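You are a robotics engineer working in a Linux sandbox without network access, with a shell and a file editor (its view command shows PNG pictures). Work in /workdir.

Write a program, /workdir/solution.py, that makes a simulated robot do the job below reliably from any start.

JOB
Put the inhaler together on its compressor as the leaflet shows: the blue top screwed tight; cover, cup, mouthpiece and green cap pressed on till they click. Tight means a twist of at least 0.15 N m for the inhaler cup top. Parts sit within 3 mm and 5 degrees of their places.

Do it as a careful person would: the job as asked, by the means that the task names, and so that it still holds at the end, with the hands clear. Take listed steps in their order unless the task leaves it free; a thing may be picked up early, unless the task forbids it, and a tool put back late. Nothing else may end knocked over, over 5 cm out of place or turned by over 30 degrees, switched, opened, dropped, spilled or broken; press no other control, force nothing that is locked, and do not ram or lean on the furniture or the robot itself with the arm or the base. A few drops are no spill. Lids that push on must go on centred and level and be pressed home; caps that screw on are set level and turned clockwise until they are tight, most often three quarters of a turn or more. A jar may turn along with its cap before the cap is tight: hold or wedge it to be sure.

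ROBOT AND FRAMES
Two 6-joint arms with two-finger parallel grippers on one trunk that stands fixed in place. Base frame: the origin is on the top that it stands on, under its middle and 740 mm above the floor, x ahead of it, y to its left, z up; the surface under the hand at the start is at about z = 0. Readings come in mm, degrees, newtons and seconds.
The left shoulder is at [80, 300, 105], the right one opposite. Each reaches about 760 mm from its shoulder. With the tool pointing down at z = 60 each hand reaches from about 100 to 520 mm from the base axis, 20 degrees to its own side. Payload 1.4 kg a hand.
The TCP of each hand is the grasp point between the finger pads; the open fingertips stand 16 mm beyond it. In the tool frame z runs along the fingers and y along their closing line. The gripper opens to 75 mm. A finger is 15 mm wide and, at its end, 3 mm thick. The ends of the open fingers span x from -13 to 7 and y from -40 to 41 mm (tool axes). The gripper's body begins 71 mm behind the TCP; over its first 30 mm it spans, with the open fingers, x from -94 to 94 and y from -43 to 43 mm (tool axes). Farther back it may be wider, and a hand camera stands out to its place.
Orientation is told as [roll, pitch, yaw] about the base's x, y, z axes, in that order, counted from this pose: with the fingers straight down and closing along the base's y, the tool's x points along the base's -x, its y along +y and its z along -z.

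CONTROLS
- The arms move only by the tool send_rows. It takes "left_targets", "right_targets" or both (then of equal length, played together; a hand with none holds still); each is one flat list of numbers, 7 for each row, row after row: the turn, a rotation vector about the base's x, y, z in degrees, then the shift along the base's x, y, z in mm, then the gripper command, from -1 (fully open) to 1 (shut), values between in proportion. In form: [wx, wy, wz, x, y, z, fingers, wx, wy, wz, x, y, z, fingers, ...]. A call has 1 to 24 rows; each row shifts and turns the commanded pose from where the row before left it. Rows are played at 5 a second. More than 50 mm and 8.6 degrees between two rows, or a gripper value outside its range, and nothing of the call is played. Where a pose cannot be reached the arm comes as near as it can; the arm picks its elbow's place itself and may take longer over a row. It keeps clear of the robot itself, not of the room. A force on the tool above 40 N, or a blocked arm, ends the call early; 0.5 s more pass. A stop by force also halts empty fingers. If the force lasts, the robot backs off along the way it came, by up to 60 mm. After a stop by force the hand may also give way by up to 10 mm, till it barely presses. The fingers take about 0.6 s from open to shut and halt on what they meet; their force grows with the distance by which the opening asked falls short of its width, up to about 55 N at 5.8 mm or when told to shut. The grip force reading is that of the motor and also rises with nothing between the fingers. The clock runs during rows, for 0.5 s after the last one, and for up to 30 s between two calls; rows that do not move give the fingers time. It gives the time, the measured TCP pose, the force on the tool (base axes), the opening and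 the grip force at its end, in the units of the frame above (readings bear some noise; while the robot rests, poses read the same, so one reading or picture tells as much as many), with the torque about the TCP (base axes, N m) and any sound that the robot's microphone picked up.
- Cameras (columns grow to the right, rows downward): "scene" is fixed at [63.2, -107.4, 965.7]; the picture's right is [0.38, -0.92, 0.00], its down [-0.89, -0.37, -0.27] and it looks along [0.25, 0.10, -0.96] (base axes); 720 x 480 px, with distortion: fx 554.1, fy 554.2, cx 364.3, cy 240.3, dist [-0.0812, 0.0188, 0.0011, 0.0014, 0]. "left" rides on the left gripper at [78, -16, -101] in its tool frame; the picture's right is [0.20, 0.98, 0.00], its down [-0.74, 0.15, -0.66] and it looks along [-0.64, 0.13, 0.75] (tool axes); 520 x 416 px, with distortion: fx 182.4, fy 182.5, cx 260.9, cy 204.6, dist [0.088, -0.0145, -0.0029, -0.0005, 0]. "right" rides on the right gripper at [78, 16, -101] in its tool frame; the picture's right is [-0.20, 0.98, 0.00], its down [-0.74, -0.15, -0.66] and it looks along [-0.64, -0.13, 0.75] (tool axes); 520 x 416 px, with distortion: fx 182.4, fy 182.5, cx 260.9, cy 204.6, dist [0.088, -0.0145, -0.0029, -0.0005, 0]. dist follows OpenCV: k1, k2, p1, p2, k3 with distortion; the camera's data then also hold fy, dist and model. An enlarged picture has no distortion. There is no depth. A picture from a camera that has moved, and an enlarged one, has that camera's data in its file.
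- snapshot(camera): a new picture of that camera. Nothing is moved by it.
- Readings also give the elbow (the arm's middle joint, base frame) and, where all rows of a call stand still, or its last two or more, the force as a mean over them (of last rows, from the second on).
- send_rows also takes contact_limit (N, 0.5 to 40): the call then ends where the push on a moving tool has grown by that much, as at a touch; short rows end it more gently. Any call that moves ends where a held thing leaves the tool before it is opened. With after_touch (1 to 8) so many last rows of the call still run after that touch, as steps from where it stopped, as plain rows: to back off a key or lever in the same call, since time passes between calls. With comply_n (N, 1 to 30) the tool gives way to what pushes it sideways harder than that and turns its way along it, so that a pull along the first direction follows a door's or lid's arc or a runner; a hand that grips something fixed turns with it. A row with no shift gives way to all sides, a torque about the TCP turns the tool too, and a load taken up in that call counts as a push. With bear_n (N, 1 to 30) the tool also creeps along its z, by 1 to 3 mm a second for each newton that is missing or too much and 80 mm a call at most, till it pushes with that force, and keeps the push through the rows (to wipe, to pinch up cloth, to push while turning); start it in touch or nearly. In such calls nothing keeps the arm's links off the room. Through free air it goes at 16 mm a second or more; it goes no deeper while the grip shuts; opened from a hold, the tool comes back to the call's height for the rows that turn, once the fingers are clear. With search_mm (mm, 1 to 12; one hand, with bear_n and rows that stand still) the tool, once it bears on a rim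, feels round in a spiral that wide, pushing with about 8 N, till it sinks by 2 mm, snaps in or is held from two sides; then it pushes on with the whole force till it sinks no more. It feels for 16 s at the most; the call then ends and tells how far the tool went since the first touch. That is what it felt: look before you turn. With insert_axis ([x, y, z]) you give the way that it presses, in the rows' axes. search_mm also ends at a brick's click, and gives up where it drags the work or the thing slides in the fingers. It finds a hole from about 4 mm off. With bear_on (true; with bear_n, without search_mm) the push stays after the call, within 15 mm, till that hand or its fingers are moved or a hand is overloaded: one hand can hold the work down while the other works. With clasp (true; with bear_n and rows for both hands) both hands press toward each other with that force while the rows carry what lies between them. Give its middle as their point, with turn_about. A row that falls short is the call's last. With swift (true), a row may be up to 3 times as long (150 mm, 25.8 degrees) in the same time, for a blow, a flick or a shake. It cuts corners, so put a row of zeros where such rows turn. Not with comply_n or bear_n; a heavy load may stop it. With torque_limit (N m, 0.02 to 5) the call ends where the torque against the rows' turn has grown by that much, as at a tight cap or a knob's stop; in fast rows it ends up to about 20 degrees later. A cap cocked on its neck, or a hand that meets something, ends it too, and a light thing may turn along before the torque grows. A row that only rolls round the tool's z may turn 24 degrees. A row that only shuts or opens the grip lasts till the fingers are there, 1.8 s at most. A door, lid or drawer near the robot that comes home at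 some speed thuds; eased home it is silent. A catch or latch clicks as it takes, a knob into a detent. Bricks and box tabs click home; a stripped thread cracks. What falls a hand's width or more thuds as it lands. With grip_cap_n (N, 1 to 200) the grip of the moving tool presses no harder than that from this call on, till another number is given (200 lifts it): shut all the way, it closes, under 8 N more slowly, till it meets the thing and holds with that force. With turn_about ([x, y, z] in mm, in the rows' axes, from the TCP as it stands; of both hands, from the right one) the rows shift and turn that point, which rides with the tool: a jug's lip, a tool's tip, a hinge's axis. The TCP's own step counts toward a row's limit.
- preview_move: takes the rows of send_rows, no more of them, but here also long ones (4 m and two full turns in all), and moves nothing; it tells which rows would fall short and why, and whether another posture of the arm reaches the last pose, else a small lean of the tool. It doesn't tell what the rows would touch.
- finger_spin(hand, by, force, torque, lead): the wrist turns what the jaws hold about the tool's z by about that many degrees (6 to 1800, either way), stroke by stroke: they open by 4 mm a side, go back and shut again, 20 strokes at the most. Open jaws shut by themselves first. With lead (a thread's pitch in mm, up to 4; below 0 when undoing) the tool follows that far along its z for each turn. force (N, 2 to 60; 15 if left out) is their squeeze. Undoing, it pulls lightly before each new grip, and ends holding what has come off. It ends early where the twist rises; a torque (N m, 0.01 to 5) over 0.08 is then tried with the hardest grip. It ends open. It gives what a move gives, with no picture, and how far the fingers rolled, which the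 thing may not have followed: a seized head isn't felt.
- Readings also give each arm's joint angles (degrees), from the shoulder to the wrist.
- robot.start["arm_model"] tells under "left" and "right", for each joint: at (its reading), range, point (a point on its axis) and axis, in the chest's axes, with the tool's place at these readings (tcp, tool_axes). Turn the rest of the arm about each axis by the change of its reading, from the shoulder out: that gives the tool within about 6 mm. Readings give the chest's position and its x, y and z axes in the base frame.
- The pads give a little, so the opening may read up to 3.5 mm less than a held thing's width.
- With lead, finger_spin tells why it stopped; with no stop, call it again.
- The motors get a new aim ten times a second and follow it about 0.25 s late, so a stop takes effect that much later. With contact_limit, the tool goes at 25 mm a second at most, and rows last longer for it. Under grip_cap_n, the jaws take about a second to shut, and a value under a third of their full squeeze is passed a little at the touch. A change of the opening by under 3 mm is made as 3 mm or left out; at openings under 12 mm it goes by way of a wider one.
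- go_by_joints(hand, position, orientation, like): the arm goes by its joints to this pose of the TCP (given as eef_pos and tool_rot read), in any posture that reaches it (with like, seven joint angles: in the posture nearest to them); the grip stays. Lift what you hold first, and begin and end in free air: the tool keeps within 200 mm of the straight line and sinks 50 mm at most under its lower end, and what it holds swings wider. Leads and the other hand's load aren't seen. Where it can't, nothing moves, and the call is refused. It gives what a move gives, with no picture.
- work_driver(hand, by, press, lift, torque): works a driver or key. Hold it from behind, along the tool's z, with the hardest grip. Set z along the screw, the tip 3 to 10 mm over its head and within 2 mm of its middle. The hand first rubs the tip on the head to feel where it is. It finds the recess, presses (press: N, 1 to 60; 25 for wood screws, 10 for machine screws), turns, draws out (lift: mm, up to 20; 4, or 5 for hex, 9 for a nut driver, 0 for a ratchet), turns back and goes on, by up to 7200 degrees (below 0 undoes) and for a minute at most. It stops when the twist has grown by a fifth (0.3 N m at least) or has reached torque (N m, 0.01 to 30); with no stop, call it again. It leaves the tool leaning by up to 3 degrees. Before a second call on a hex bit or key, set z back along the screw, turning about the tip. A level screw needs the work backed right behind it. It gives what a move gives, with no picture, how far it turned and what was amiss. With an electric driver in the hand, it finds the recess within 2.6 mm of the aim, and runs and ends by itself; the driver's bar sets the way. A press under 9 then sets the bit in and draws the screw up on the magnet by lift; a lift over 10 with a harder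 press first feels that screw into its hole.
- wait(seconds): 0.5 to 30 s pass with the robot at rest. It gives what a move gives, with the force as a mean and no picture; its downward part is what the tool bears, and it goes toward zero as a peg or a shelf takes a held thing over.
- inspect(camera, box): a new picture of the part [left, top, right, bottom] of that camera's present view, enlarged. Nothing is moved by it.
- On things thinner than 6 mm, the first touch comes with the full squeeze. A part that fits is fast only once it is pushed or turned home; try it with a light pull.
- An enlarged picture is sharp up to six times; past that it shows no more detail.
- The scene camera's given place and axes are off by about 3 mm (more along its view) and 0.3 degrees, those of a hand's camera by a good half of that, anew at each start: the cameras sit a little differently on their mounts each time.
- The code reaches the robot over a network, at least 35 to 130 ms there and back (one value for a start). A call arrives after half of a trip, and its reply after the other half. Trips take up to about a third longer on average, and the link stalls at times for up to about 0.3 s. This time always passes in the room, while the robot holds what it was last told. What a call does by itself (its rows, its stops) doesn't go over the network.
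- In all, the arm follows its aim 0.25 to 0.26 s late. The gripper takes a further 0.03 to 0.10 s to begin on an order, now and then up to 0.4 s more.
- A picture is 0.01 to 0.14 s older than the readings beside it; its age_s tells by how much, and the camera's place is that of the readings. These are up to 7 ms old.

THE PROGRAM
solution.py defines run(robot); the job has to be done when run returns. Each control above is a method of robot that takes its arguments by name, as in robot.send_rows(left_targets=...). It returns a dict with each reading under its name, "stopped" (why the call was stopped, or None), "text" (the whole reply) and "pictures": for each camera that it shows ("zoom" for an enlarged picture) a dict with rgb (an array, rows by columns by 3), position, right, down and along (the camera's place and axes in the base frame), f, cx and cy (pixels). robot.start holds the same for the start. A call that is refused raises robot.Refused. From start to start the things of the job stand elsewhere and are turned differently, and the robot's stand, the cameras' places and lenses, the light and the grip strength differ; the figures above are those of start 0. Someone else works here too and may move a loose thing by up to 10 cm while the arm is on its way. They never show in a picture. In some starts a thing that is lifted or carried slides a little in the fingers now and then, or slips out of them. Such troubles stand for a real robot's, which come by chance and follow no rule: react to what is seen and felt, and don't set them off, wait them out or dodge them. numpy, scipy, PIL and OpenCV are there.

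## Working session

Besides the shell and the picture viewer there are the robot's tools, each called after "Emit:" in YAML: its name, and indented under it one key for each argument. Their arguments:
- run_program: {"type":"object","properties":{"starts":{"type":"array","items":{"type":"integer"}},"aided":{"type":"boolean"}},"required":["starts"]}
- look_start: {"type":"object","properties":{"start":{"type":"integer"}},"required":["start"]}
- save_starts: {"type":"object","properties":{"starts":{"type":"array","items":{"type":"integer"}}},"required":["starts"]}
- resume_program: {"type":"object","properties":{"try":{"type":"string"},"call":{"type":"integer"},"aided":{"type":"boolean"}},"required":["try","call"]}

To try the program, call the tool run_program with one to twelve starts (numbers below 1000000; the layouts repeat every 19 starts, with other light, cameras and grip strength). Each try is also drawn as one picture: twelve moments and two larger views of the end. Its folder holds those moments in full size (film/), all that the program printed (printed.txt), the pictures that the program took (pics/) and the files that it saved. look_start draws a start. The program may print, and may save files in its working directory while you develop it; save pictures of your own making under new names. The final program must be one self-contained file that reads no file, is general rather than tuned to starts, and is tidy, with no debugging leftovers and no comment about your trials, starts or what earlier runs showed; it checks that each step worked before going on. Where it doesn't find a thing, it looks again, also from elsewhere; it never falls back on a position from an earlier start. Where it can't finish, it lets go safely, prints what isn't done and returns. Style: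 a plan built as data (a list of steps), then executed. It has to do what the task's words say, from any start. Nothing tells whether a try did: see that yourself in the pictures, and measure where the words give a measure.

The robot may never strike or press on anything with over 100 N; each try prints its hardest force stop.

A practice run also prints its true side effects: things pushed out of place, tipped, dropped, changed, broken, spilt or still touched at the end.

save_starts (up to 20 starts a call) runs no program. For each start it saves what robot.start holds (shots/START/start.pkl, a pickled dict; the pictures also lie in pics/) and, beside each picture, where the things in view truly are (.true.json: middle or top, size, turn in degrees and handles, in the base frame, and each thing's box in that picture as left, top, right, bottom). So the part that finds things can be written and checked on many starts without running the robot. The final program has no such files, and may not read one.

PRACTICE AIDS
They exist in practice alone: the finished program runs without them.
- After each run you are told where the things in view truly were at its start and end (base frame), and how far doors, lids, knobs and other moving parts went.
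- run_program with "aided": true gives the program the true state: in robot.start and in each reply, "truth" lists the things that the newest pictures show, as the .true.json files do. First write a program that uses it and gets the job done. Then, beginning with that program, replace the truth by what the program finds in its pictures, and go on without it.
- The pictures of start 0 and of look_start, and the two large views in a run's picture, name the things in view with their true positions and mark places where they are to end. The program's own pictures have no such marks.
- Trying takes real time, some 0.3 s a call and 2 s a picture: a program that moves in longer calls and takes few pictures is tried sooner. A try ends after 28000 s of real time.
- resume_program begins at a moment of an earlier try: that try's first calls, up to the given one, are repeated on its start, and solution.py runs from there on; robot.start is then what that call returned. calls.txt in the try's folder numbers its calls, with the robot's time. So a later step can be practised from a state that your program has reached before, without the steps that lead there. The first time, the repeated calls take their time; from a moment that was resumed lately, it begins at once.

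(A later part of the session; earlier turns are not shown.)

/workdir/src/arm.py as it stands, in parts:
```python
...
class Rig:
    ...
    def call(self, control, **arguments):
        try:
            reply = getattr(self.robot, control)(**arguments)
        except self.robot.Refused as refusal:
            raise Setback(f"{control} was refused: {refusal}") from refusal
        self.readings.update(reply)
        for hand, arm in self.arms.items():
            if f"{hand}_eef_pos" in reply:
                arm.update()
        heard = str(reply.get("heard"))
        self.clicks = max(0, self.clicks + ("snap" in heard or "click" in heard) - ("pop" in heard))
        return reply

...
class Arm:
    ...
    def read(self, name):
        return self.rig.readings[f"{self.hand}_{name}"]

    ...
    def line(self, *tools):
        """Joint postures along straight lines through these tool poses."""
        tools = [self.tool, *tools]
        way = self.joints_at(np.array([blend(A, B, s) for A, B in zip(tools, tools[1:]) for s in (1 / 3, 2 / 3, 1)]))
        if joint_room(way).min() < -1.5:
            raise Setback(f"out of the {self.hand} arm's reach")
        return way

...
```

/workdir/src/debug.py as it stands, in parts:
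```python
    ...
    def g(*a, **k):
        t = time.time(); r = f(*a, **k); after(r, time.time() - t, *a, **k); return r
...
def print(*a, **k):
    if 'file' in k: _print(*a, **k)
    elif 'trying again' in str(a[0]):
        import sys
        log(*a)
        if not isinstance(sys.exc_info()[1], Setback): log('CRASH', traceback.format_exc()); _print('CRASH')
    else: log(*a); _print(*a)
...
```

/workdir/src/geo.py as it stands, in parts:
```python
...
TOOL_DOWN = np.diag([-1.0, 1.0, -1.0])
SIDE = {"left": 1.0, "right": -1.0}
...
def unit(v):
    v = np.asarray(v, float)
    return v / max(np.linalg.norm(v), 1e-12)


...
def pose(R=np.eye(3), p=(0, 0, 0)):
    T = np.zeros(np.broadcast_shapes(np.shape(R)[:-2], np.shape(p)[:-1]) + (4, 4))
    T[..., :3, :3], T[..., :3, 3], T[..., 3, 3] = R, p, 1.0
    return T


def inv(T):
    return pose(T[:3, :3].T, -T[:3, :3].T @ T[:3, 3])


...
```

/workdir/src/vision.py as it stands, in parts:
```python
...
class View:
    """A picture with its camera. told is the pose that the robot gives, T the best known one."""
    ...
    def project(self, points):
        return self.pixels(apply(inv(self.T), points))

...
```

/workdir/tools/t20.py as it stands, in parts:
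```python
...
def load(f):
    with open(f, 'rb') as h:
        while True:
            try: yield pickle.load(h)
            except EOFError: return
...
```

```bash
cd /workdir && cat src/vision.py
```

```text
# ---------------------------------------------------------------- pictures

TO_CHANNELS = np.array([[1, 1, 1], [1 / 2, -1 / 2, 0], [1 / 3, 1 / 3, -2 / 3]])


def colour_features(rgb):
    """Log brightness, red-green and yellow-blue of each pixel."""
    v = np.log(np.asarray(rgb, np.float32) / 255.0 + 0.06)
    r, g, b = v[..., 0], v[..., 1], v[..., 2]
    return np.stack([(r + g + b) / 3, r - g, (r + g) / 2 - b], -1)


class View:
    """A picture with its camera. told is the pose that the robot gives, T the best known one."""

    def __init__(self, pic, cast=np.zeros(3, np.float32)):
        self.rgb = pic["rgb"]
        R = np.column_stack([pic["right"], pic["down"], pic["along"]])
        self.told = pose(Rotation.from_matrix(R).as_matrix(), pic["position"])
        self.T = self.told.copy()
        self.f = np.array([pic["f"], pic.get("fy", pic["f"])], float)
        self.c = np.array([pic["cx"], pic["cy"]], float) - 0.5
        self.dist = None if pic.get("dist") is None else np.array(pic["dist"], float)
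        self.size = np.array(self.rgb.shape[1::-1], float)
        self.features = cv2.GaussianBlur(colour_features(self.rgb), (0, 0), 0.7) - cast
        self.screens = []

    @property
    def eye(self):
        return self.T[:3, 3]

    def pixels(self, local):
        xy = local[..., :2] / np.maximum(local[..., 2:], 1.0)
        if self.dist is not None:
            k1, k2, p1, p2, k3 = self.dist
            x, y = np.clip(xy[..., 0], -2, 2), np.clip(xy[..., 1], -2, 2)
            r2 = np.minimum(x * x + y * y, 4.0)
            k = 1 + r2 * (k1 + r2 * (k2 + r2 * k3))
            xy = np.stack([x * k + 2 * p1 * x * y + p2 * (r2 + 2 * x * x),
                           y * k + p1 * (r2 + 2 * y * y) + 2 * p2 * x * y], -1)
        return xy * self.f + self.c

    def project(self, points):
        return self.pixels(apply(inv(self.T), points))

    def shows(self, points, margin=4.0):
        local = apply(inv(self.T), points)
        uv = self.pixels(local)
        return (local[..., 2] > 25.0) & np.all((uv > margin) & (uv < self.size - 1 - margin), -1)

    def ray(self, uv):
        goal = (np.asarray(uv, float) - self.c) / self.f
        xy = goal.copy()
        for _ in range(12):
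            xy = xy + goal - (self.pixels(np.concatenate([xy * 100, np.full(xy.shape[:-1] + (1,), 100.0)], -1))
                              - self.c) / self.f
        return np.concatenate([xy, np.ones(xy.shape[:-1] + (1,))], -1) @ self.T[:3, :3].T

    def on_level(self, uv, z):
        d = self.ray(uv)
        return self.eye + d * ((z - self.eye[2]) / d[..., 2:])

    def sample(self, uv):
        uv = np.asarray(uv, np.float32)
        return cv2.remap(self.features, uv[..., 0], uv[..., 1], cv2.INTER_LINEAR, borderMode=cv2.BORDER_REPLICATE)

    def sees(self, points, things=(), grown=0.0, through_clear=True):
        """Which points lie in the picture, and neither behind the robot nor behind these things."""
        seen = self.shows(points)
        for by, screens in ((grown, things), (grown + 1.0, self.screens)):
            for shape, T in screens:
                if seen.any() and not (shape.clear and through_clear):
                    back = inv(T)
                    seen[seen] = ~shape.hides(apply(back, self.eye), apply(back, points[seen]), by)
        return seen

    def box(self, points, most=6.0):
        """The part of the picture to enlarge so that it holds these points."""
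        uv = np.clip(self.project(points), 0, self.size)
        half = self.size / 2 * np.clip((np.ptp(uv, axis=0) / self.size).max(), 1 / most, 0.9)
        middle = np.clip((uv.min(0) + uv.max(0)) / 2, half, self.size - half)
        return np.r_[middle - half, middle + half]


# ---------------------------------------------------------------- shapes
# A shape gives its edges as seen from an eye, one row each: point (3), tangent (3), way out (3), kind.
# The way out points away from the shape's own colour.

OUTLINE, CREASE, BRIGHTER_OUT, DARKER_OUT = range(4)


def edge_rows(points, tangents, outward, kind):
    points = np.atleast_2d(points)
    n = len(points)
    return np.column_stack([points, np.broadcast_to(tangents, (n, 3)), np.broadcast_to(outward, (n, 3)),
                            np.broadcast_to(kind, n)])


def line_rows(a, b, outward, kind, step):
    a, b = np.asarray(a, float), np.asarray(b, float)
    n = max(1, int(round(np.linalg.norm(b - a) / step)))
    return edge_rows(a + np.outer((np.arange(n) + 0.5) / n, b - a), unit(b - a), outward, kind)


def ring(radius, step):
    a = np.linspace(0, 2 * math.pi, max(10, int(2 * math.pi * radius / step)), endpoint=False)
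    zero = np.zeros_like(a)
    return np.column_stack([np.cos(a), np.sin(a), zero]), np.column_stack([-np.sin(a), np.cos(a), zero])


class Shape:
    centre, radius, colour, clear = np.zeros(3), 0.0, None, False
    pieces = ()  # sets of points whose convex hulls make up the shape

    def depth(self, points):
        """Signed distance to the surface, below zero inside."""
        raise NotImplementedError

    def edges(self, eye, step):
        return np.zeros((0, 10))

    def hides(self, eye, points, grown=0.0):
        """Which points lie behind the shape as seen from the eye."""
        d = eye - points
        length = np.linalg.norm(d, axis=1)
        d = d / length[:, None]
        along = np.einsum("ij,ij->i", self.centre - points, d)
        half2 = (self.radius + grown) ** 2 - np.sum((self.centre - points) ** 2, 1) + along ** 2
        half = np.sqrt(np.maximum(half2, 0))
        at, end = np.maximum(along - half, 0.4), np.minimum(along + half, length)
        hidden = np.zeros(len(points), bool)
        live = np.flatnonzero((half2 > 0) & (at < end))
        while len(live):
            reach = self.depth(points[live] + d[live] * at[live, None]) - grown
            hidden[live] = reach < -0.2
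            at[live] += np.maximum(reach, 0.4 + 0.03 * at[live] * (reach > -0.2) * (at[live] < 30))
            live = live[~hidden[live] & (at[live] < end[live])]
        return hidden


class Lathe(Shape):
    """A turned solid. The profile (r, z, sharp) runs up the outside, then down the inside."""

    def __init__(self, profile, colour=None, clear=False):
        self.profile = np.array([tuple(p) + (1,) * (3 - len(p)) for p in profile], float)
        self.colour, self.clear = colour, clear
        rz = self.profile[:, :2]
        self.low, self.high, self.wide = rz[:, 1].min(), rz[:, 1].max(), rz[:, 0].max()
        self.centre = np.array([0, 0, (self.low + self.high) / 2])
        self.radius = np.hypot(rz[:, 0], rz[:, 1] - self.centre[2]).max()
        self.spans = np.roll(rz, -1, 0) - rz
        self.normals = self.spans[:, ::-1] * (1, -1) / np.maximum(np.linalg.norm(self.spans, axis=1), 1e-9)[:, None]
        outside = [ring(1.0, 0.5)[0] * r + UP * z for r, z in rz if r > 0]
        rising = np.diff(rz[rz[:, 0] > 0, 1]) > 0
        self.pieces = [np.vstack(pair) for pair, up in zip(zip(outside, outside[1:]), rising) if up]
        mask = np.zeros((int((self.high - self.low + 8) * 10), int((self.wide + 4) * 10)), np.uint8)
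        cv2.fillPoly(mask, [np.round((rz + (0, 4 - self.low)) * 10).astype(np.int32)], 1)
        self.field = (cv2.distanceTransform(1 - mask, cv2.DIST_L2, 5)
                      - np.maximum(cv2.distanceTransform(mask, cv2.DIST_L2, 5) - 1, 0)) / 10

    def depth(self, points):
        r, z = np.hypot(points[..., 0], points[..., 1]), points[..., 2] - self.low + 4
        rows, cols = self.field.shape
        ri, zi = np.minimum(r, (cols - 1) / 10), np.clip(z, 0, (rows - 1) / 10)
        near = self.field[np.rint(zi * 10).astype(int), np.rint(ri * 10).astype(int)]
        far = np.hypot(np.maximum(r - self.wide, 0), np.maximum(np.abs(points[..., 2] - self.centre[2])
                                                                - (self.high - self.low) / 2, 0))
        return np.where(far > 0, np.maximum(near, far), near)

    def edges(self, eye, step):
        rows = [np.zeros((0, 10))]
        far, way = math.hypot(eye[0], eye[1]), math.atan2(eye[1], eye[0])
        for i, (r, z, sharp) in enumerate(self.profile):
            before, after, span = self.normals[i - 1], self.normals[i], self.spans[i]
            if r > 0:
                out, tangent = ring(r, step)
                points = out * r + UP * z
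                n0, n1 = out * before[0] + UP * before[1], out * after[0] + UP * after[1]
                sight = eye - points
                sight /= np.linalg.norm(sight, axis=1)[:, None]
                f0, f1 = np.sum(n0 * sight, 1), np.sum(n1 * sight, 1)
                convex = before[0] * after[1] - before[1] * after[0] > 0
                outline = (f0 * f1 < 0) & convex
                crease = (f0 > 0.05) & (f1 > 0.05) & (sharp > 0)
                keep = (outline | crease) & (sharp >= 0)
                rows.append(edge_rows(points, tangent, n0 + n1, np.where(outline, OUTLINE, CREASE))[keep])
            if abs(span[1]) > 0.8 and after[0] > 0 and far > 1e-6 and sharp >= 0:
                c = (after[0] * r + after[1] * (z - eye[2])) / (after[0] * far)
                if abs(c) < 1:
                    for a in (way + math.acos(c), way - math.acos(c)):
                        out = np.array([math.cos(a), math.sin(a), 0.0])
                        rows.append(line_rows(out * r + UP * z, out * (r + span[0]) + UP * (z + span[1]),
                                              out * after[0] + UP * after[1], OUTLINE, step))
        return np.vstack(rows)


class Block(Shape):
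    """A box with rounded edges."""

    def __init__(self, low, high, rounding, colour=None):
        low, high = np.array(low, float), np.array(high, float)
        self.centre, self.half, self.rounding = (low + high) / 2, (high - low) / 2 - rounding, rounding
        self.radius, self.colour = np.linalg.norm(self.half) + rounding, colour

    def depth(self, points):
        d = np.abs(points - self.centre) - self.half
        return np.linalg.norm(np.maximum(d, 0), axis=-1) + np.minimum(d.max(-1), 0) - self.rounding

    def edges(self, eye, step):
        rows = [np.zeros((0, 10))]
        for k in range(3):
            i, j = (k + 1) % 3, (k + 2) % 3
            for si, sj in ((1, 1), (1, -1), (-1, 1), (-1, -1)):
                middle, along = self.centre.copy(), np.eye(3)[k] * self.half[k]
                middle[[i, j]] += si * self.half[i], sj * self.half[j]
                d = (eye - middle)[[i, j]]
                spread = math.acos(min(1.0, self.rounding / np.linalg.norm(d)))
                for a in (math.atan2(d[1], d[0]) + spread, math.atan2(d[1], d[0]) - spread):
                    n = np.zeros(3)
                    n[[i, j]] = math.cos(a), math.sin(a)
                    if n[i] * si >= 0 and n[j] * sj >= 0 and n[2] > -0.05:
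                        on = middle + n * self.rounding
                        rows.append(line_rows(on - along, on + along, n, OUTLINE, step * 2))
        return np.vstack(rows)


class Print(Shape):
    """Level markings: straight lines (a, b, way out, kind) and circles (middle, radius, kind).

    They count where the sine of the angle at which the eye looks down on them is at least steep.
    """

    def __init__(self, lines=(), circles=(), spacing=1.0, steep=0.12):
        self.lines, self.circles, self.spacing, self.steep = lines, circles, spacing, steep

    def depth(self, points):
        return np.full(points.shape[:-1], 1e3)

    def hides(self, eye, points, grown=0.0):
        return np.zeros(len(points), bool)

    def edges(self, eye, step):
        rows = [line_rows(a, b, out, kind, step * self.spacing) for a, b, out, kind in self.lines]
        for middle, radius, kind in self.circles:
            out, tangent = ring(radius, step)
            rows.append(edge_rows(middle + out * radius, tangent, out, kind))
        rows = np.vstack(rows)
        sight = eye - rows[:, :3]
        return rows[sight[:, 2] > self.steep * np.linalg.norm(sight, axis=1)]


class Hull(Shape):
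    """The convex solid round some corners."""

    def __init__(self, corners):
        self.corners = np.array(corners, float)
        self.planes = np.unique(ConvexHull(self.corners).equations.round(6), axis=0)
        self.centre = self.corners.mean(0)
        self.radius = np.linalg.norm(self.corners - self.centre, axis=1).max()

    def depth(self, points):
        return (points @ self.planes[:, :3].T + self.planes[:, 3]).max(-1)

    def hides(self, eye, points, grown=0.0):
        start = points @ self.planes[:, :3].T + self.planes[:, 3] - grown
        rate = (eye - points) @ self.planes[:, :3].T
        at = -start / np.where(np.abs(rate) < 1e-9, 1e-9, rate)
        return np.where(rate < 0, at, 0).max(1) < np.where(rate >= 0, at, 1).min(1).clip(max=1)


class Balls(Shape):
    """Spheres, one row each: middle and radius."""

    def __init__(self, balls):
        self.middles, self.radii = balls[:, :3], balls[:, 3]

    def hides(self, eye, points, grown=0.0):
        far = np.linalg.norm(points - eye, axis=1)[:, None]
        along = (points - eye) / far @ (self.middles - eye).T
        off = np.sum((self.middles - eye) ** 2, 1) - along ** 2
        return ((off < (self.radii + grown) ** 2) & (along > 0) & (along < far)).any(1)


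class Group(Shape):
    """Shapes, each with its own placing (which may also stretch it)."""

    def __init__(self, members, colour=None):
        self.members = [(m, np.eye(4)) if isinstance(m, Shape) else m for m in members]
        self.members = [(shape, M, np.linalg.inv(M)) for shape, M in self.members]
        self.colour = colour
        self.pieces = [apply(M, piece) for shape, M, _ in self.members for piece in shape.pieces]
        self.centre = apply(self.members[0][1], self.members[0][0].centre)
        self.radius = max(np.linalg.norm(apply(M, m.centre) - self.centre) + m.radius for m, M, _ in self.members)

    def depth(self, points):
        return np.min([shape.depth(apply(back, points)) for shape, _, back in self.members], 0)

    def hides(self, eye, points, grown=0.0):
        hidden = np.zeros(len(points), bool)
        for shape, _, back in self.members:
            hidden |= shape.hides(apply(back, eye), apply(back, points), grown)
        return hidden

    def edges(self, eye, step):
        rows = []
        for shape, M, back in self.members:
            e = shape.edges(apply(back, eye), step)
            points, tangents, outward = apply(M, e[:, :3]), e[:, 3:6] @ M[:3, :3].T, e[:, 6:9] @ back[:3, :3]
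            rows.append(np.column_stack([points, tangents, outward, e[:, 9]]))
        return np.vstack(rows)


# ---------------------------------------------------------------- fitting shapes to pictures

def visible_edges(view, shape, T, others=()):
    """The shape's edges that the view can show, in the world's frame."""
    eye = apply(inv(T), view.eye)
    step = float(np.clip(max(np.linalg.norm(eye), 110.0) / view.f[0] * 6.0, 1.0, 4.0))
    e = shape.edges(eye, step)
    e = e[view.sees(apply(T, e[:, :3]), others, through_clear=shape.colour is None)]
    e = e[~shape.hides(eye, e[:, :3])]
    return np.column_stack([apply(T, e[:, :3]), e[:, 3:6] @ T[:3, :3].T, e[:, 6:9] @ T[:3, :3].T, e[:, 9]])


class Strips:
    """Edge strength along short lines across a shape's expected edges, and how a motion shifts those edges."""

    def __init__(self, view, shape, T, others, motions, pivot, reach):
        e = visible_edges(view, shape, T, others)
        self.uv = view.project(e[:, :3])
        tangent = view.project(e[:, :3] + 0.2 * e[:, 3:6]) - self.uv
        length = np.linalg.norm(tangent, axis=1)
        keep = length > 0.25 * np.median(length) if len(e) else np.zeros(0, bool)
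        e, self.uv, tangent = e[keep], self.uv[keep], tangent[keep] / length[keep, None]
        self.count = len(e)
        if not self.count:
            return
        points, kind = e[:, :3], e[:, 9]
        self.worth = np.where(kind == CREASE, 0.3, 1.0)
        normal = tangent[:, ::-1] * (1, -1)
        outward = np.sum((view.project(points + 0.2 * e[:, 6:9]) - self.uv) * normal, 1)
        self.normal = normal = normal * np.where(outward < 0, -1, 1)[:, None]
        moves = motions[:, None, :3] + np.cross(np.radians(motions[:, None, 3:]), points - pivot)
        self.slopes = np.sum((view.project(points + 0.01 * moves) - self.uv) * normal, -1).T * 100
        self.half = int(np.clip(reach * np.percentile(np.linalg.norm(self.slopes, axis=1), 90), 4, 70)) + 3
        across = np.arange(-self.half, self.half + 1)
        centre = self.uv[:, None] + normal[:, None] * across[:, None]
        a, b, c = (view.sample(centre + tangent[:, None] * t) for t in (-1.7, 0.0, 1.7))
        colours = (a + b + c) / 3
        slope = np.gradient(colours, axis=1) * (1.0, 0.8, 0.8)
        self.raw = np.linalg.norm(np.gradient(np.exp(colours @ TO_CHANNELS), axis=1), axis=-1)
        lengthwise = np.linalg.norm((c - a) * (1.0, 0.8, 0.8), axis=-1)
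        strength = np.maximum(np.linalg.norm(slope, axis=-1) - 0.7 * lengthwise / 3.4, 0)
        wanted = np.select([kind == BRIGHTER_OUT, kind == DARKER_OUT], [1, -1], 0)[:, None]
        strength *= (wanted * slope[..., 0] >= 0) & np.all((centre > 1) & (centre < view.size - 2), -1)
        peak = np.zeros_like(strength, bool)
        peak[:, 1:-1] = (self.raw[:, 1:-1] >= self.raw[:, :-2]) & (self.raw[:, 1:-1] > self.raw[:, 2:])
        floor = np.where(kind == CREASE, 0.016, 0.03)[:, None]
        self.score = peak * strength ** 2 / (strength ** 2 + floor ** 2)
        if shape.colour is not None:
            own = np.median(colours[:, max(0, self.half - 8):self.half - 2, 1:], (0, 1)) - shape.colour[:2]
            alike = likeness(colours, shape.colour + np.r_[np.clip(own, -shape.colour[2:], shape.colour[2:]), 0, 0])
            inner, outer = np.roll(alike, 2, 1), np.roll(alike, -2, 1)
            self.score *= np.select([kind[:, None] == OUTLINE, kind[:, None] == CREASE],
                                    [(0.2 + 0.8 * inner) * (1 - 0.2 * outer), 0.1 + 0.6 * inner * outer], 1.0)

    def spread(self, width):
        out = self.score.copy()
        for k in range(1, int(2.5 * width) + 1):
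            w = math.exp(-0.5 * (k / width) ** 2)
            np.maximum(out[:, k:], w * self.score[:, :-k], out=out[:, k:])
            np.maximum(out[:, :-k], w * self.score[:, k:], out=out[:, :-k])
        out[:, 0] = out[:, -1] = 0
        return out

    def total(self, table, steps):
        at = np.clip(np.rint(steps @ self.slopes.T).astype(int) + self.half, 0, 2 * self.half)
        return table[np.arange(self.count), at].sum(1)

    def nearest(self, expected, width):
        """Offset and weight of the best edge near the expected offset of each strip."""
        across = np.arange(-self.half, self.half + 1)
        near = self.score * np.exp(-0.5 * ((across - expected[:, None]) / width) ** 2)
        k = np.clip(near.argmax(1), 1, 2 * self.half - 1)
        i = np.arange(self.count)
        a, b, c = self.raw[i, k - 1], self.raw[i, k], self.raw[i, k + 1]
        return across[k] + np.clip(0.5 * (c - a) / np.maximum(2 * b - a - c, 1e-6), -0.6, 0.6), near[i, k]


def likeness(features, colour):
    """How much pixels look like a colour (red-green, yellow-blue, spread of each)."""
    d = (features[..., 1:] - colour[:2]) / colour[2:]
    return 1 / (1 + np.sum(d * d, -1) ** 2)


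def motions_of(shifts=(), turns=()):
    """The motions that a fit may use, each of its likely size: shifts in mm, turns in degrees."""
    return np.array([np.r_[v, 0, 0, 0] for v in shifts] + [np.r_[0, 0, 0, v] for v in turns], float)


class Fit(namedtuple("Fit", "move support count spread")):
    @property
    def evidence(self):
        """How much edge speaks for it, less the edge that should be there and isn't."""
        return (self.support - 0.25) * self.count


def fit(items, motions, pivot, others=(), searches=2, start=0.0):
    """The rigid move that lays shapes on their edges. items: (view, shape, pose, weight)."""
    rng = np.random.default_rng(0)
    x = np.zeros(len(motions)) + start

    def move_of(x):
        m = x @ motions
        return shifted(turned(np.eye(4), m[3:], pivot), m[:3])

    def strips_at(x, reach):
        M = move_of(x)
        out = []
        for view, shape, T, weight in items:
            screens = list(others) + [(s, M @ P) for v, s, P, _ in items if v is view and s is not shape]
            out.append((Strips(view, shape, M @ T, screens, motions, apply(M, pivot), reach), weight))
        return [(s, w) for s, w in out if s.count]

    for search in range(searches):
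        size = 0.4 ** search
        strips = strips_at(x, 2.5 * size)
        if not strips:
            break
        count = sum(s.count * w for s, w in strips)
        pool = np.vstack([np.zeros(len(x)), rng.normal(size=(1200, len(x))) * size])
        for narrow in (0.3, 0.2, 0.12, 0.07, 0.04, 0.02):
            scores = sum(w * s.total(s.spread(max(1.0, narrow * s.half * 0.45)), pool) for s, w in strips) / count
            best = pool[np.argsort(0.004 * np.sum((pool + x) ** 2, 1) - scores)[:40]]
            a, b, c = best[rng.integers(0, 40, (3, 500))]
            pool = np.vstack([best, a + 0.5 * (b - c) + rng.normal(size=a.shape) * narrow * size * 0.4])
        x = x + best[0]
    normal_matrix, support, count = np.eye(len(x)), 0.0, 0
    for widths in ((2.5, 2.0, 1.5), (1.5, 1.2, 1.2)):
        strips = strips_at(x, 0.0)
        step = np.zeros(len(x))
        for width in widths:
            normal_matrix, pull, support, count = np.eye(len(x)), -x, 0.0, 0
            for s, w in strips:
                offset, weight = s.nearest(s.slopes @ step, width)
                support, count = support + w * weight @ s.worth, count + w * s.worth.sum()
                weight = weight * w * 0.25
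                normal_matrix = normal_matrix + s.slopes.T @ (s.slopes * weight[:, None])
                pull = pull + s.slopes.T @ (offset * weight)
            step = np.linalg.solve(normal_matrix, pull)
        x = x + step
    return Fit(move_of(x), support / max(count, 1), count, motions.T @ np.linalg.solve(normal_matrix, motions))
```

```bash
cd /workdir && ls runs | tail -30; ls tools; sed -n 1,80p src/debug.py | cut -c1-220
```

```text
028_start80
028_start81
028_start82
028_start83
028_start85
028_start86
028_start87
028_start89
029_start100
029_start101
029_start102
029_start103
029_start104
029_start105
029_start106
029_start107
029_start108
029_start109
029_start110
029_start111
030_start103
031_start103
032_start103
033_start103
034_start100
034_start102
034_start103
034_start105
034_start108
034_start67
ba.py
dev.py
draw.py
fake.py
kin0.py
kin1.py
lg.sh
lm.py
mockall.sh
mont.py
off.py
pm.py
sub.py
summ.py
t1.py
t10.py
t11.py
t12.py
t13.py
t14.py
t15.py
t16.py
t17.py
t18.py
t19.py
t2.py
t20.py
t21.py
t22.py
t23.py
t24.py
t25.py
t26.py
t27.py
t28.py
t29.py
t3.py
t30.py
t31.py
t32.py
t33.py
t34.py
t35.py
t4.py
t5.py
t6.py
t7.py
t8.py
t9.py


# ================================================================ development only
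import pickle, time, traceback
np.set_printoptions(precision=1, suppress=True, linewidth=200)
LOG = open('log.txt', 'w'); T0 = time.time(); STATE = dict(n=0, tag='', truth={}, fits=[], rig=None)
KEY={'compressor':'compr','filter':'felt','cover':'cover','cup':'medic','cone':'cone','top':'cup top','mouthpiece':'mouth','cap':'valve','board':'board','leaflet':'leaflet'}
def log(*a):
    print(f"[{STATE['rig'].readings['t'] if STATE['rig'] else 0:6.1f}]", *a, file=LOG, flush=True)
def true_of(name):
    for k, o in STATE['truth'].items():
        if KEY[name] in k: return f"{name} true {o['centre']} yaw {o['yaw']} tilt {o['tilt']} z {o['foot_top_z']}"
_call = Rig.call
def call(self, control, **kw):
    STATE['rig'] = self
    r = _call(self, control, **kw)
    STATE['text'] = r['text'] if control == 'send_rows' else STATE.get('text')
    for o in r.get('truth') or (): STATE['truth'][o['name']] = o
    if r.get('heard') or r.get('stopped'):
        log('   >>', control, r.get('stopped'), r.get('heard'))
    return r
Rig.call = call
def overlay(view, things, name, text=''):
    sc = 1.0 if view.f[0] > 400 else 1.5
    im = cv2.resize(view.rgb[..., ::-1], None, fx=sc, fy=sc, interpolation=cv2.INTER_CUBIC).copy()
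    for shape, T in things:
        e = visible_edges(view, shape, T, [(s, P) for s, P in things if s is not shape])
        for p, k in zip((view.project(e[:, :3]) + 0.5) * sc - 0.5, e[:, 9]):
            cv2.circle(im, tuple(np.round(p * 16).astype(int)), 14, [(0,0,255),(0,255,0),(255,0,255),(0,255,255)][int(k)], -1, cv2.LINE_AA, 4)
    if view.eye[2] < 400: im = im[::-1, ::-1].copy()
    STATE['n'] += 1
    for col, th in (((0,0,0),3), ((255,255,255),1)): cv2.putText(im, f"{STATE['n']} {name} {text}", (3, 18), 0, .6, col, th, cv2.LINE_AA)
    cv2.imwrite(f"ov{STATE['n']:03d}.jpg", im)
    return f"ov{STATE['n']:03d}"
def hook(owner, name, after):
    f = owner[name] if isinstance(owner, dict) else getattr(owner, name)
    def g(*a, **k):
        t = time.time(); r = f(*a, **k); after(r, time.time() - t, *a, **k); return r
    if isinstance(owner, dict): owner[name] = g
    else: setattr(owner, name, g)
_view = Eyes.view
def view_(self, *a, **k):
    STATE['view'] = v = _view(self, *a, **k); return v
Eyes.view = view_
def tilt(T): return angle(T[:3, 2], UP)
def a_rec(r, dt, view, world, name, spot, *a, **k):
    if r.T is None: return log(' recognise', name, 'nothing')
    log(' recognise', name, f'{r.score:.2f}', apply(r.T, PARTS[name].shape.centre), f'tilt {tilt(r.T):.0f} dir {bearing(r.T[:3,2]):.0f} {dt:.1f}s', overlay(view, [(SHAPES[name], r.T)], name, f'{r.score:.2f}'), true_of(na
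hook(globals(), 'recognise', a_rec)
_fit = fit
def fit(items, *a, **k):
    r = _fit(items, *a, **k); STATE.setdefault('sups', []).append(r.support); STATE['prev'] = STATE.get('fit', (r,))[0]; STATE['fit'] = (r, items); STATE['fits'] = [f for f in STATE['fits'] if f[1] is items] + [(r, items
def fit_pics(tag):
    r, items = STATE['fit']; views = []
    for it in items:
        if not any(it[0] is v for v in views): views.append(it[0])
    return ' '.join(overlay(v, [(s, r.move @ T) for w, s, T, _ in items if w is v], tag, f'{r.support:.2f}') for v in views)
def a_cor(ok, dt, self, arm, items, others, pivot, noise, enough=0, sign=-1):
    STATE['fit'] = max(STATE['fits'], key=lambda f: f[0].evidence); STATE['fits'] = []
    res = STATE['fit'][0]; tag = 'above' if sign > 0 else 'wide' if noise[0] > 1 else 'close'
    log(' ', tag, arm.hand[0], 'ok' if ok else 'FAIL', f'sup {res.support:.2f} n {res.count:.0f}', apply(res.move, pivot) - pivot, turn_of(res.move[:3, :3]), 'err', arm.error, fit_pics(tag))
hook(Eyes, 'correct', a_cor)
def a_grip(r, dt, self, arm, view=None):
    res, items = STATE['fit']; T = items[0][2]; R = arm.tool[:3, :3]; sups = '/'.join(f"{s:.2f}" for s in STATE['sups'][:2]) + '/'
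    if len(STATE['sups']) > 2: sups += 'MULTI'
    res = res._replace(support=max(STATE['sups']))
    res = res._replace(move=arm.tool @ arm.held.grip @ inv(T)); STATE['fit'] = res, items
    log('  grip', arm.held.name, f'sup {sups}{res.support:.2f} n {res.count:.0f}', (arm.held.grip - STATE['grip0'])[:3, 3], turn_of(arm.held.grip[:3, :3] @ STATE['grip0'][:3, :3].T), 'op', arm.read('opening'), arm.read('
hook(Eyes, 'check_grip', a_grip)
_cg = Eyes.check_grip
def cg(self, arm, view=None):
    STATE['sups'] = []; STATE['grip0'] = arm.held.grip; _cg(self, arm, view)
Eyes.check_grip = cg
def a_plan(m, dt, world, arms, name, **k):
    G = inv(m.start) @ m.pick
    log('plan', name, m.arm.hand, 'final' if m.final else f'via {m.goal[:3,3]} tilt {tilt(m.goal):.0f}', f'w {m.width} alpha {angle(G[:3,2], -UP):.0f} h {G[2,3]:.0f} q', m.arm.joints_at(m.pick).round().astype(int), m.arm
hook(globals(), 'plan_move', a_plan)
hook(globals(), 'plan_drop', lambda m, dt, world, arm: log('DROP', arm.held.name, m.goal[:3, 3], f'tilt {tilt(m.goal):.0f} unseen {arm.held.unseen}'))
def a_turn(m, dt, world, arms, name):
    G = inv(m.start) @ m.pick
```

```bash
cd /workdir && cat tools/t34.py; echo ------; cat tools/t35.py; echo -----; sed -n 80,171p src/debug.py | cut -c1-160 | grep -n "hook\|def " | head -50
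```

```text
exec(open('/workdir/tools/off.py').read())
S=pickle.load(open('/tmp/capset.pkl','rb'))
st=pickle.load(open('shots/12/start.pkl','rb'))
class R:
    class Refused(Exception): pass
    start=st
job=Job(R()); part=PARTS['cap']; H=holds_of('cap')
al=np.array([angle(T[0,:3,2],-UP) for T in H.tools]); x,y,z=np.eye(3)
def vw(o):
    v=View(pic(o['D'],o['pic'])); v.T=job.eyes.mounts[o['plan'][0]].copy(); v.screens=[(hand_shape(o['op']),np.eye(4))]; return v
def nominal(o):
    ks=[k for k in range(len(al)) if abs(al[k]-o['plan'][1])<1 and abs(H.tools[k,0,2,3]-o['plan'][2])<0.6]
    return [inv(H.tools[k,0]) for k in ks]
def tried(view,P,slide,shape=part.shape,more=()):
    turns=[x*1.2,y*5*slide,z*1.2,*more]
    r=fit([(view,shape,P,1.0)],motions_of([x*2.2*slide,y*1.2,z*2.2*slide],turns),np.zeros(3))
    return r._replace(move=r.move@P)
if __name__=='__main__':
  ims=[]
  for o in S:
    if o['k']!=2 or not nominal(o): continue
    v=vw(o); r=max((tried(v,G,1.0) for G in nominal(o)),key=lambda r:r.support); T=r.move
    n=240; g=(np.indices((n,n)).transpose(1,2,0)[...,::-1]-n/2+.5)/8
    P=apply(T,np.dstack([g,np.full((n,n),13.2)])); im=v.sample(v.project(P))[...,0]
    d=cv2.morphologyEx(im,cv2.MORPH_BLACKHAT,cv2.getStructuringElement(cv2.MORPH_ELLIPSE,(29,29)))
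    m=np.uint8((d>0.5*np.percentile(d[np.linalg.norm(g,axis=2)<11],97))&(np.linalg.norm(g,axis=2)<12))
    k,lab,stats,cen=cv2.connectedComponentsWithStats(m); ok=stats[:,4]>100; ok[0]=False
    c=(cen[ok]-n/2+.5)/8; rr=np.linalg.norm(c-c.mean(0),axis=1) if ok.any() else np.zeros(0)
    view_ang=angle(v.eye-apply(T,UP*13),T[:3,2])
    print(o['D'][5:],o['plan'],f"sup {r.support:.2f} ang {view_ang:.0f} holes {ok.sum()}", (f"mid {c.mean(0)} rout {rr[rr>6].mean():.2f} rin {rr[rr<6].mean():.2f} rh {np.sqrt(stats[ok,4].mean()/np.pi)/8:.2f}" if ok.sum()==16 else ''), o['seat'])
------
exec(open('/workdir/tools/t34.py').read().split("if __name__")[0])
import time
dots=Print(UP,circles=[(heading(a)*7.37+UP*13.2,1.12,BRIGHTER_OUT) for a in range(0,360,36)])
marked=Group([part.shape,dots],part.shape.colour)
def tried2(v,P,slide):
    r=max((tried(v,P@pose(spin(2,a)),slide,marked,[P[:3,2]*5]) for a in (0,12,24)),key=lambda r:r.support)
    return r._replace(move=nearest_turn(r.move,P))
def show(r,G): return f"{r.support:.2f} n {r.count:3.0f} {np.round(apply(r.move,part.shape.centre)-apply(G,part.shape.centre),1)} {np.round(turn_of(r.move[:3,:3]@G[:3,:3].T),0)}"
for o in S:
    if not nominal(o): continue
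    v=vw(o); r,G=max(((tried(v,G,1.0),G) for G in nominal(o)),key=lambda r:r[0].support-0.02*gap(r[0].move,r[1])[0]-0.01*gap(r[0].move,r[1])[1])
    ang=angle(v.eye-apply(G,UP*13),G[:3,2])
    if ang>30 and (o['k']!=2 or hash(o['t'])%3): continue
    t=time.time(); a=tried2(v,G,1.0); b=tried2(v,G,3.0); dt=time.time()-t
    print(o['D'][5:],o['k'],f'ang {ang:.0f} old',show(r,G),'| new',show(a,G),'|',show(b,G),f'{dt:.1f}s',o['seat'][9:])
-----
3:hook(globals(), 'plan_turn', a_turn)
4:hook(globals(), 'route', lambda r, dt, *a, **k: log(' route', len(r), f'{dt:.1f}s') if dt > 2 else None)
5:def true_centre(name):
7:def snapshot_of(eyes, arm, tag):
11:def picture(self, camera, box=None):
16:def a_seat(_, dt, self, arm, name):
27:def dump(x):
30:def a_trim(_, dt, self, point, goal, within):
32:hook(Arm, 'trim', a_trim)
34:def ch(self):
41:hook(Eyes, 'sight_seat', a_seat)
42:def a_onseat(r, dt, self, views, name, like=None):
47:hook(Eyes, 'find_on_seat', a_onseat)
48:hook(Eyes, 'find_compressor', lambda r, dt, self, *a: log('compressor', *((self.world.places['compressor'][:3, 3], round(bearing(self.world.places['compressor']
50:def si(self, msg): _si(self, msg); log('SETBACK', msg.split('; the comm')[0], *([STATE['text'][:900].replace(chr(10), ' | ')] if 'short' in msg else []))
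52:hook(Job, 'stroke', lambda r, dt, self, arm, first, axis, sweep, *a, **k: log('stroke', f'{7.5 * (len(r) - 1)}/{sweep}', 'off', arm.tool[:3, 3] - arm.tool_at(r[
53:hook(Job, 'twist_released', lambda r, dt, self, arm, *a: log(f'  twist {r:.2f}', 'Mz after', arm.read('ft_torque')[2], 'op', arm.read('opening')))
55:def play(self, aims, *a, **k):
64:hook(Job, '__init__', lambda r, dt, self, robot: STATE.update(job=self))
66:def co(self, name, action):
72:def print(*a, **k):
79:def run(robot):
84:def play2(self, aims, *a, **k):
```

View /workdir/runs/034_start103/pics/000_left.png

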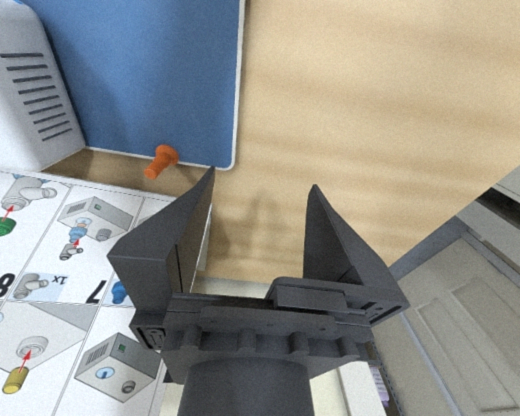

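```bash
cd /workdir && cat > tools/t36.py <<'EOF'
exec(open('/workdir/tools/off.py').read())
# median picture of the fingers, laid on the plane x=7 of the tool, and on a canonical pinhole view
def told_of(st,hand):
    return pose(Rotation.from_euler("xyz", st[f"{hand}_tool_rot"], degrees=True).as_matrix() @ TOOL_DOWN, st[f"{hand}_eef_pos"])
def views(hand):
    for d in sorted(glob.glob('/workdir/shots/*/start.pkl')):
        st=pickle.load(open(d,'rb')); v=View(st['pictures'][hand]); v.T=inv(told_of(st,hand))@v.told
        yield d,st,v
if __name__=='__main__':
  out=[]
  for hand in SIDE:
    ims=[];M=[]
    y,z=np.meshgrid(np.arange(-75,75,0.2),np.arange(30,-70,-0.2)); P=np.dstack([0*y+7,y,z])
    for d,st,v in views(hand):
        uv=np.float32(v.project(P)); ims.append(cv2.remap(v.rgb,uv[...,0],uv[...,1],cv2.INTER_LINEAR)); M.append(v.T[:3,3])
    print(hand,len(ims),np.mean(M,0),np.std(M,0))
    im=np.uint8(np.median(ims,0)); im=np.uint8(255*(im/255.)**0.6)
    for k in range(0,750,50): cv2.line(im,(k+25,0),(k+25,6),(255,0,0),1); cv2.putText(im,str(int(k/5-70)),(k+15,20),0,.35,(255,0,0))
    for k in range(0,500,50): cv2.line(im,(0,k),(6,k),(255,0,0),1); cv2.putText(im,str(int(30-k/5)),(8,k+4),0,.35,(255,0,0))
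    out.append(im)
  cv2.imwrite('/tmp/fing.png',np.hstack(out)[...,::-1])
EOF
python tools/t36.py
```

```text
left 59 [  77.53  -16.15 -101.54] [0.63 0.66 0.19]
right 59 [  77.69   16.03 -101.85] [0.39 0.34 0.23]
```

View /tmp/fing.png

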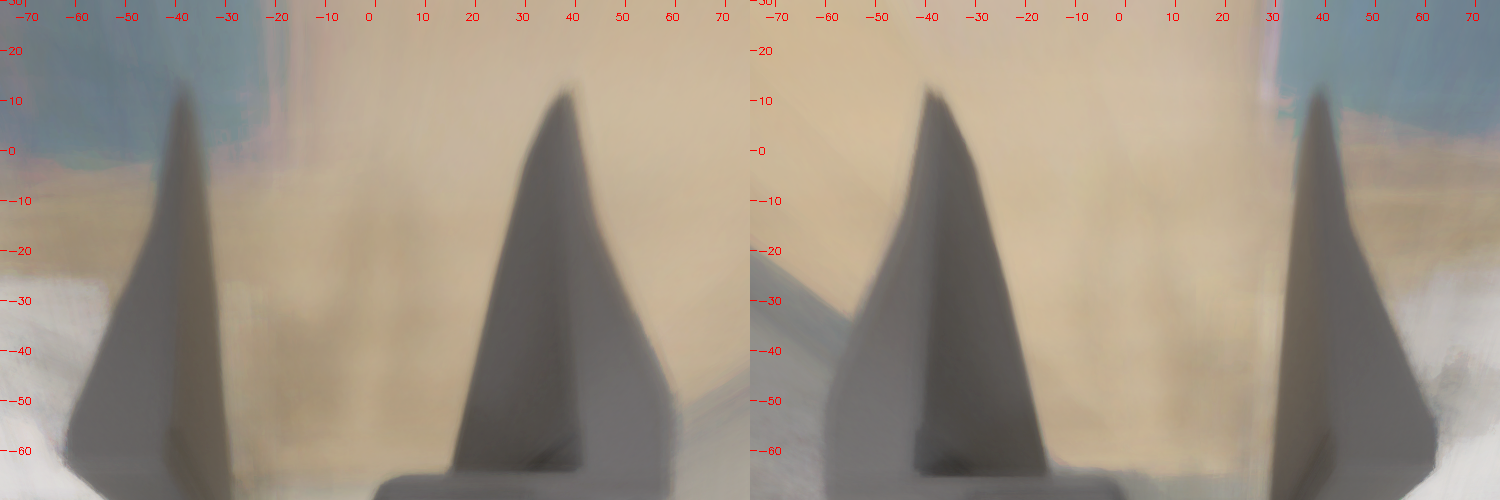

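```bash
cd /workdir && cat > tools/t37.py <<'EOF'
exec(open('/workdir/tools/t36.py').read().split("if __name__")[0])
y,z=np.meshgrid(np.arange(-75,75,0.1),np.arange(20,-62,-0.5)); P=np.dstack([0*y+7,y,z])
E={}
for hand in SIDE:
    ims=[];M=[]
    for d,st,v in views(hand):
        uv=np.float32(v.project(P)); ims.append(cv2.remap(v.rgb.mean(2).astype(np.float32),uv[...,0],uv[...,1],cv2.INTER_LINEAR)); M.append(v.T[:3,3])
    im=cv2.GaussianBlur(np.mean(ims,0),(0,0),1.5); g=np.gradient(im,axis=1); eye=np.mean(M,0)
    for s in (1,-1):
        for r in range(len(im)):
            row=g[r]*s; m=(y[0]*s>8)&(y[0]*s<66)
            zz=z[r,0]; mo=m&(y[0]*s>39+max(0,-zz-10)*0.3); mi=m&(y[0]*s<37)
            E[hand,s,'out',zz]=(eye,np.array([7,y[0][np.argmax(np.where(mo,row,-9))],zz]))
            E[hand,s,'in',zz]=(eye,np.array([7,y[0][np.argmin(np.where(mi,row,9))],zz]))
from scipy.optimize import least_squares
for kind,lo,hi,z0,z1 in (('in',-58,-8,-50,0),('in',-2,8,4,12),('out',-11,8,-11,8),('out',-46,-18,-46,-18)):
    obs=[(e*(1,s,1),p*(1,s,1)) for (h,s,k,zz),(e,p) in E.items() if k==kind and lo<=zz<=hi]
    def res(v):
        a=np.array([v[0],v[1],z0]); b=np.array([v[2],v[3],z1])
        return [np.dot(p-e,unit(np.cross(a-e,b-e))) for e,p in obs]
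    r=least_squares(res,[-20,37,-10,37] if kind=='in' else [7,42,7,42],loss='soft_l1',f_scale=0.3); v=r.x
    print(kind,lo,hi,[v[0].round(1),v[1].round(1),z0],[v[2].round(1),v[3].round(1),z1],'rms',np.sqrt(np.mean(np.square(r.fun))).round(2), np.median(np.abs(r.fun)).round(2))
for zz in np.arange(10,-60,-6.):
    print(zz,[round(E[h,s,k,zz][1][1]*s,1) for k in ('in','out') for h,s in (('left',1),('right',-1),('left',-1),('right',1))])
EOF
python tools/t37.py
```

```text
in -58 -8 [np.float64(-66.4), np.float64(40.7), -50] [np.float64(-19.7), np.float64(38.5), 0] rms 0.23 0.11
in -2 8 [np.float64(-53.9), np.float64(34.2), 4] [np.float64(-18.0), np.float64(36.9), 12] rms 0.4 0.14
out -11 8 [np.float64(8.1), np.float64(43.4), -11] [np.float64(8.3), np.float64(39.6), 8] rms 0.35 0.08
out -46 -18 [np.float64(7.9), np.float64(57.5), -46] [np.float64(8.5), np.float64(44.9), -18] rms 0.35 0.09
10.0 [np.float64(35.3), np.float64(35.7), np.float64(35.9), np.float64(37.0), np.float64(40.4), np.float64(40.8), np.float64(40.8), np.float64(40.7)]
4.0 [np.float64(32.4), np.float64(33.0), np.float64(36.1), np.float64(35.9), np.float64(41.8), np.float64(41.9), np.float64(40.3), np.float64(41.4)]
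-2.0 [np.float64(29.9), np.float64(30.3), np.float64(35.3), np.float64(34.9), np.float64(42.6), np.float64(43.0), np.float64(43.0), np.float64(42.2)]
-8.0 [np.float64(28.8), np.float64(28.5), np.float64(34.3), np.float64(34.2), np.float64(43.9), np.float64(44.0), np.float64(42.8), np.float64(43.6)]
-14.0 [np.float64(27.0), np.float64(26.6), np.float64(32.3), np.float64(33.5), np.float64(45.2), np.float64(45.5), np.float64(44.9), np.float64(44.7)]
-20.0 [np.float64(25.2), np.float64(25.6), np.float64(33.1), np.float64(33.0), np.float64(47.7), np.float64(47.9), np.float64(46.2), np.float64(47.0)]
-26.0 [np.float64(24.0), np.float64(23.8), np.float64(32.5), np.float64(32.3), np.float64(50.2), np.float64(50.4), np.float64(50.2), np.float64(49.7)]
-32.0 [np.float64(22.4), np.float64(22.0), np.float64(32.0), np.float64(31.9), np.float64(52.8), np.float64(52.7), np.float64(52.7), np.float64(52.2)]
-38.0 [np.float64(21.2), np.float64(21.0), np.float64(31.4), np.float64(31.4), np.float64(55.3), np.float64(55.3), np.float64(54.9), np.float64(54.8)]
-44.0 [np.float64(20.0), np.float64(19.5), np.float64(31.0), np.float64(31.0), np.float64(58.2), np.float64(57.8), np.float64(56.4), np.float64(58.1)]
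-50.0 [np.float64(18.5), np.float64(18.3), np.float64(30.6), np.float64(30.4), np.float64(57.1), np.float64(59.7), np.float64(58.8), np.float64(59.3)]
-56.0 [np.float64(16.8), np.float64(16.8), np.float64(30.1), np.float64(29.8), np.float64(57.6), np.float64(60.7), np.float64(60.8), np.float64(62.0)]
```

```bash
cd /workdir && grep -n "log('  grip'" src/debug.py | cut -c150-600; grep "  grip" runs/034_start103/log.txt | head -5; sed -n 83,125p src/debug.py | cut -c1-330
```

```text
:3, :3] @ STATE['grip0'][:3, :3].T), 'op', arm.read('opening'), arm.read('finger_force'), fit_pics('grip') if view is None or res.support < .4 else '')
[  49.0]   grip filter sup 0.45/0.41/0.45 n 71 [0.9 2.5 0.6] [-0.2 -0.  -0.1] op 18.0 5.2 ov011
[  54.4]   grip filter sup 0.49/0.49/0.49 n 74 [-1.2  1.4 -0.2] [0.  0.1 0. ] op 18.0 5.1 
[  61.3]   grip filter sup 0.47/0.47/0.47 n 74 [-0.1  0.   0.1] [-0.  -0.1 -0. ] op 18.0 5.0 
[  71.4]   grip filter sup 0.48/0.48/0.48 n 74 [ 0.1 -0.  -0.1] [0. 0. 0.] op 18.0 5.3 
[  78.3]   grip filter sup 0.47/0.47/0.47 n 74 [-0.1 -0.   0.1] [0. 0. 0.] op 18.0 5.4 
hook(globals(), 'route', lambda r, dt, *a, **k: log(' route', len(r), f'{dt:.1f}s') if dt > 2 else None)
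def true_centre(name):
    return next((o for k, o in STATE['truth'].items() if KEY[name] in k), None)
def snapshot_of(eyes, arm, tag):
    return dict(tag=tag, hand=arm.hand, name=arm.held.name, grip=arm.held.grip, tool=arm.tool, mount=eyes.mounts[arm.hand], opening=arm.read('opening'), cast=eyes.casts[arm.hand], pics=list(STATE['pics'][-(2 if tag == 'seat' else 1):]), places=dict(eyes.world.places), fitted=list(eyes.world.fitted), part=true_centre(arm.held.nam
STATE['pics'] = []; DUMP = []
_picture = Rig.picture
def picture(self, camera, box=None):
    p = _picture(self, camera, box)
    if camera != 'scene': STATE['pics'] = STATE['pics'][-1:] + [p]
    return p
Rig.picture = picture
def a_seat(_, dt, self, arm, name):
    h = arm.tool @ arm.held.grip; seat = self.world.seat(name); err = ''
    o, c = true_centre(name), true_centre('compressor')
    if o and c:
        pts = PARTS[name].points; mid = (pts.min(0) + pts.max(0)) / 2
        true_seat = apply(pose(spin(2, c['yaw']), (*c['centre'][:2], 0)), PARTS[name].seat[:3, 3])
        e = apply(h, mid) - seat[:3, 3] - (np.array(o['centre']) - true_seat)
        ahead = unit((seat[:3, 3] - apply(arm.tool, self.mounts[arm.hand][:3, 3])) * (1, 1, 0))
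        err = f"ERR {e @ ahead:.1f} {e @ np.cross(UP, ahead):.1f} {e[2]:.1f} truetilt {o['tilt']}" + (f" trueyaw {wrap(o['yaw'] - c['yaw']):.1f}" if name == 'mouthpiece' else '')
    log('seat', name, 'miss', h[:3, 3] - seat[:3, 3], f'tilt {angle(h[:3,2], seat[:3,2]):.1f}', f'yaw {wrap(bearing(h[:3,0]) - bearing(seat[:3,0])):.1f}' if name == 'mouthpiece' else '', err)
    STATE['last_seat'] = snapshot_of(self, arm, 'seat')
def dump(x):
    if STATE['truth']:
        with open('dump.pkl', 'ab') as f: pickle.dump(x, f)
def a_trim(_, dt, self, point, goal, within):
    log('  trim' if self.held else '  atpick', apply(self.tool, point) - goal, 'F', np.array(self.read('contact_force')))
hook(Arm, 'trim', a_trim)
_ch = Arm.check_hold
def ch(self):
    held = self.held
    try: _ch(self)
    except Setback:
        v = STATE['job'].eyes.view(self.hand, around(self.tool[:3, 3], 35))
        log('  lost', held.name, 'op', self.read('opening'), 'want', held.width, overlay(v, [(SHAPES[held.name], self.tool @ held.grip)], 'lost'), true_of(held.name)); raise
Arm.check_hold = ch
hook(Eyes, 'sight_seat', a_seat)
def a_onseat(r, dt, self, views, name, like=None):
    seat = self.world.seat(name); o, c, tp = true_centre(name), true_centre('compressor'), true_centre('top')
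    more = f" trueyaw {wrap(o['yaw'] - c['yaw']):.1f} topyaw {wrap(tp['yaw'] - c['yaw']) if tp else 0:.1f}" if o and c and name == 'mouthpiece' else ''
    if r.T is None: return log('onseat', name, 'none', *[overlay(v, [(SHAPES[name], seat)], 'onseat') for v in views], true_of(name) or '')
    log('onseat', name, f'{r.score:.2f}', r.T[:3, 3] - seat[:3, 3], f'tilt {tilt(r.T):.1f} yaw {wrap(bearing(r.T[:3,0]) - bearing(seat[:3,0])):.1f}', f'{dt:.0f}s', *[overlay(v, [(SHAPES[name], r.T)], 'onseat', f'{r.score:.2f}') for v in views], true_of(name) or '', more)
```

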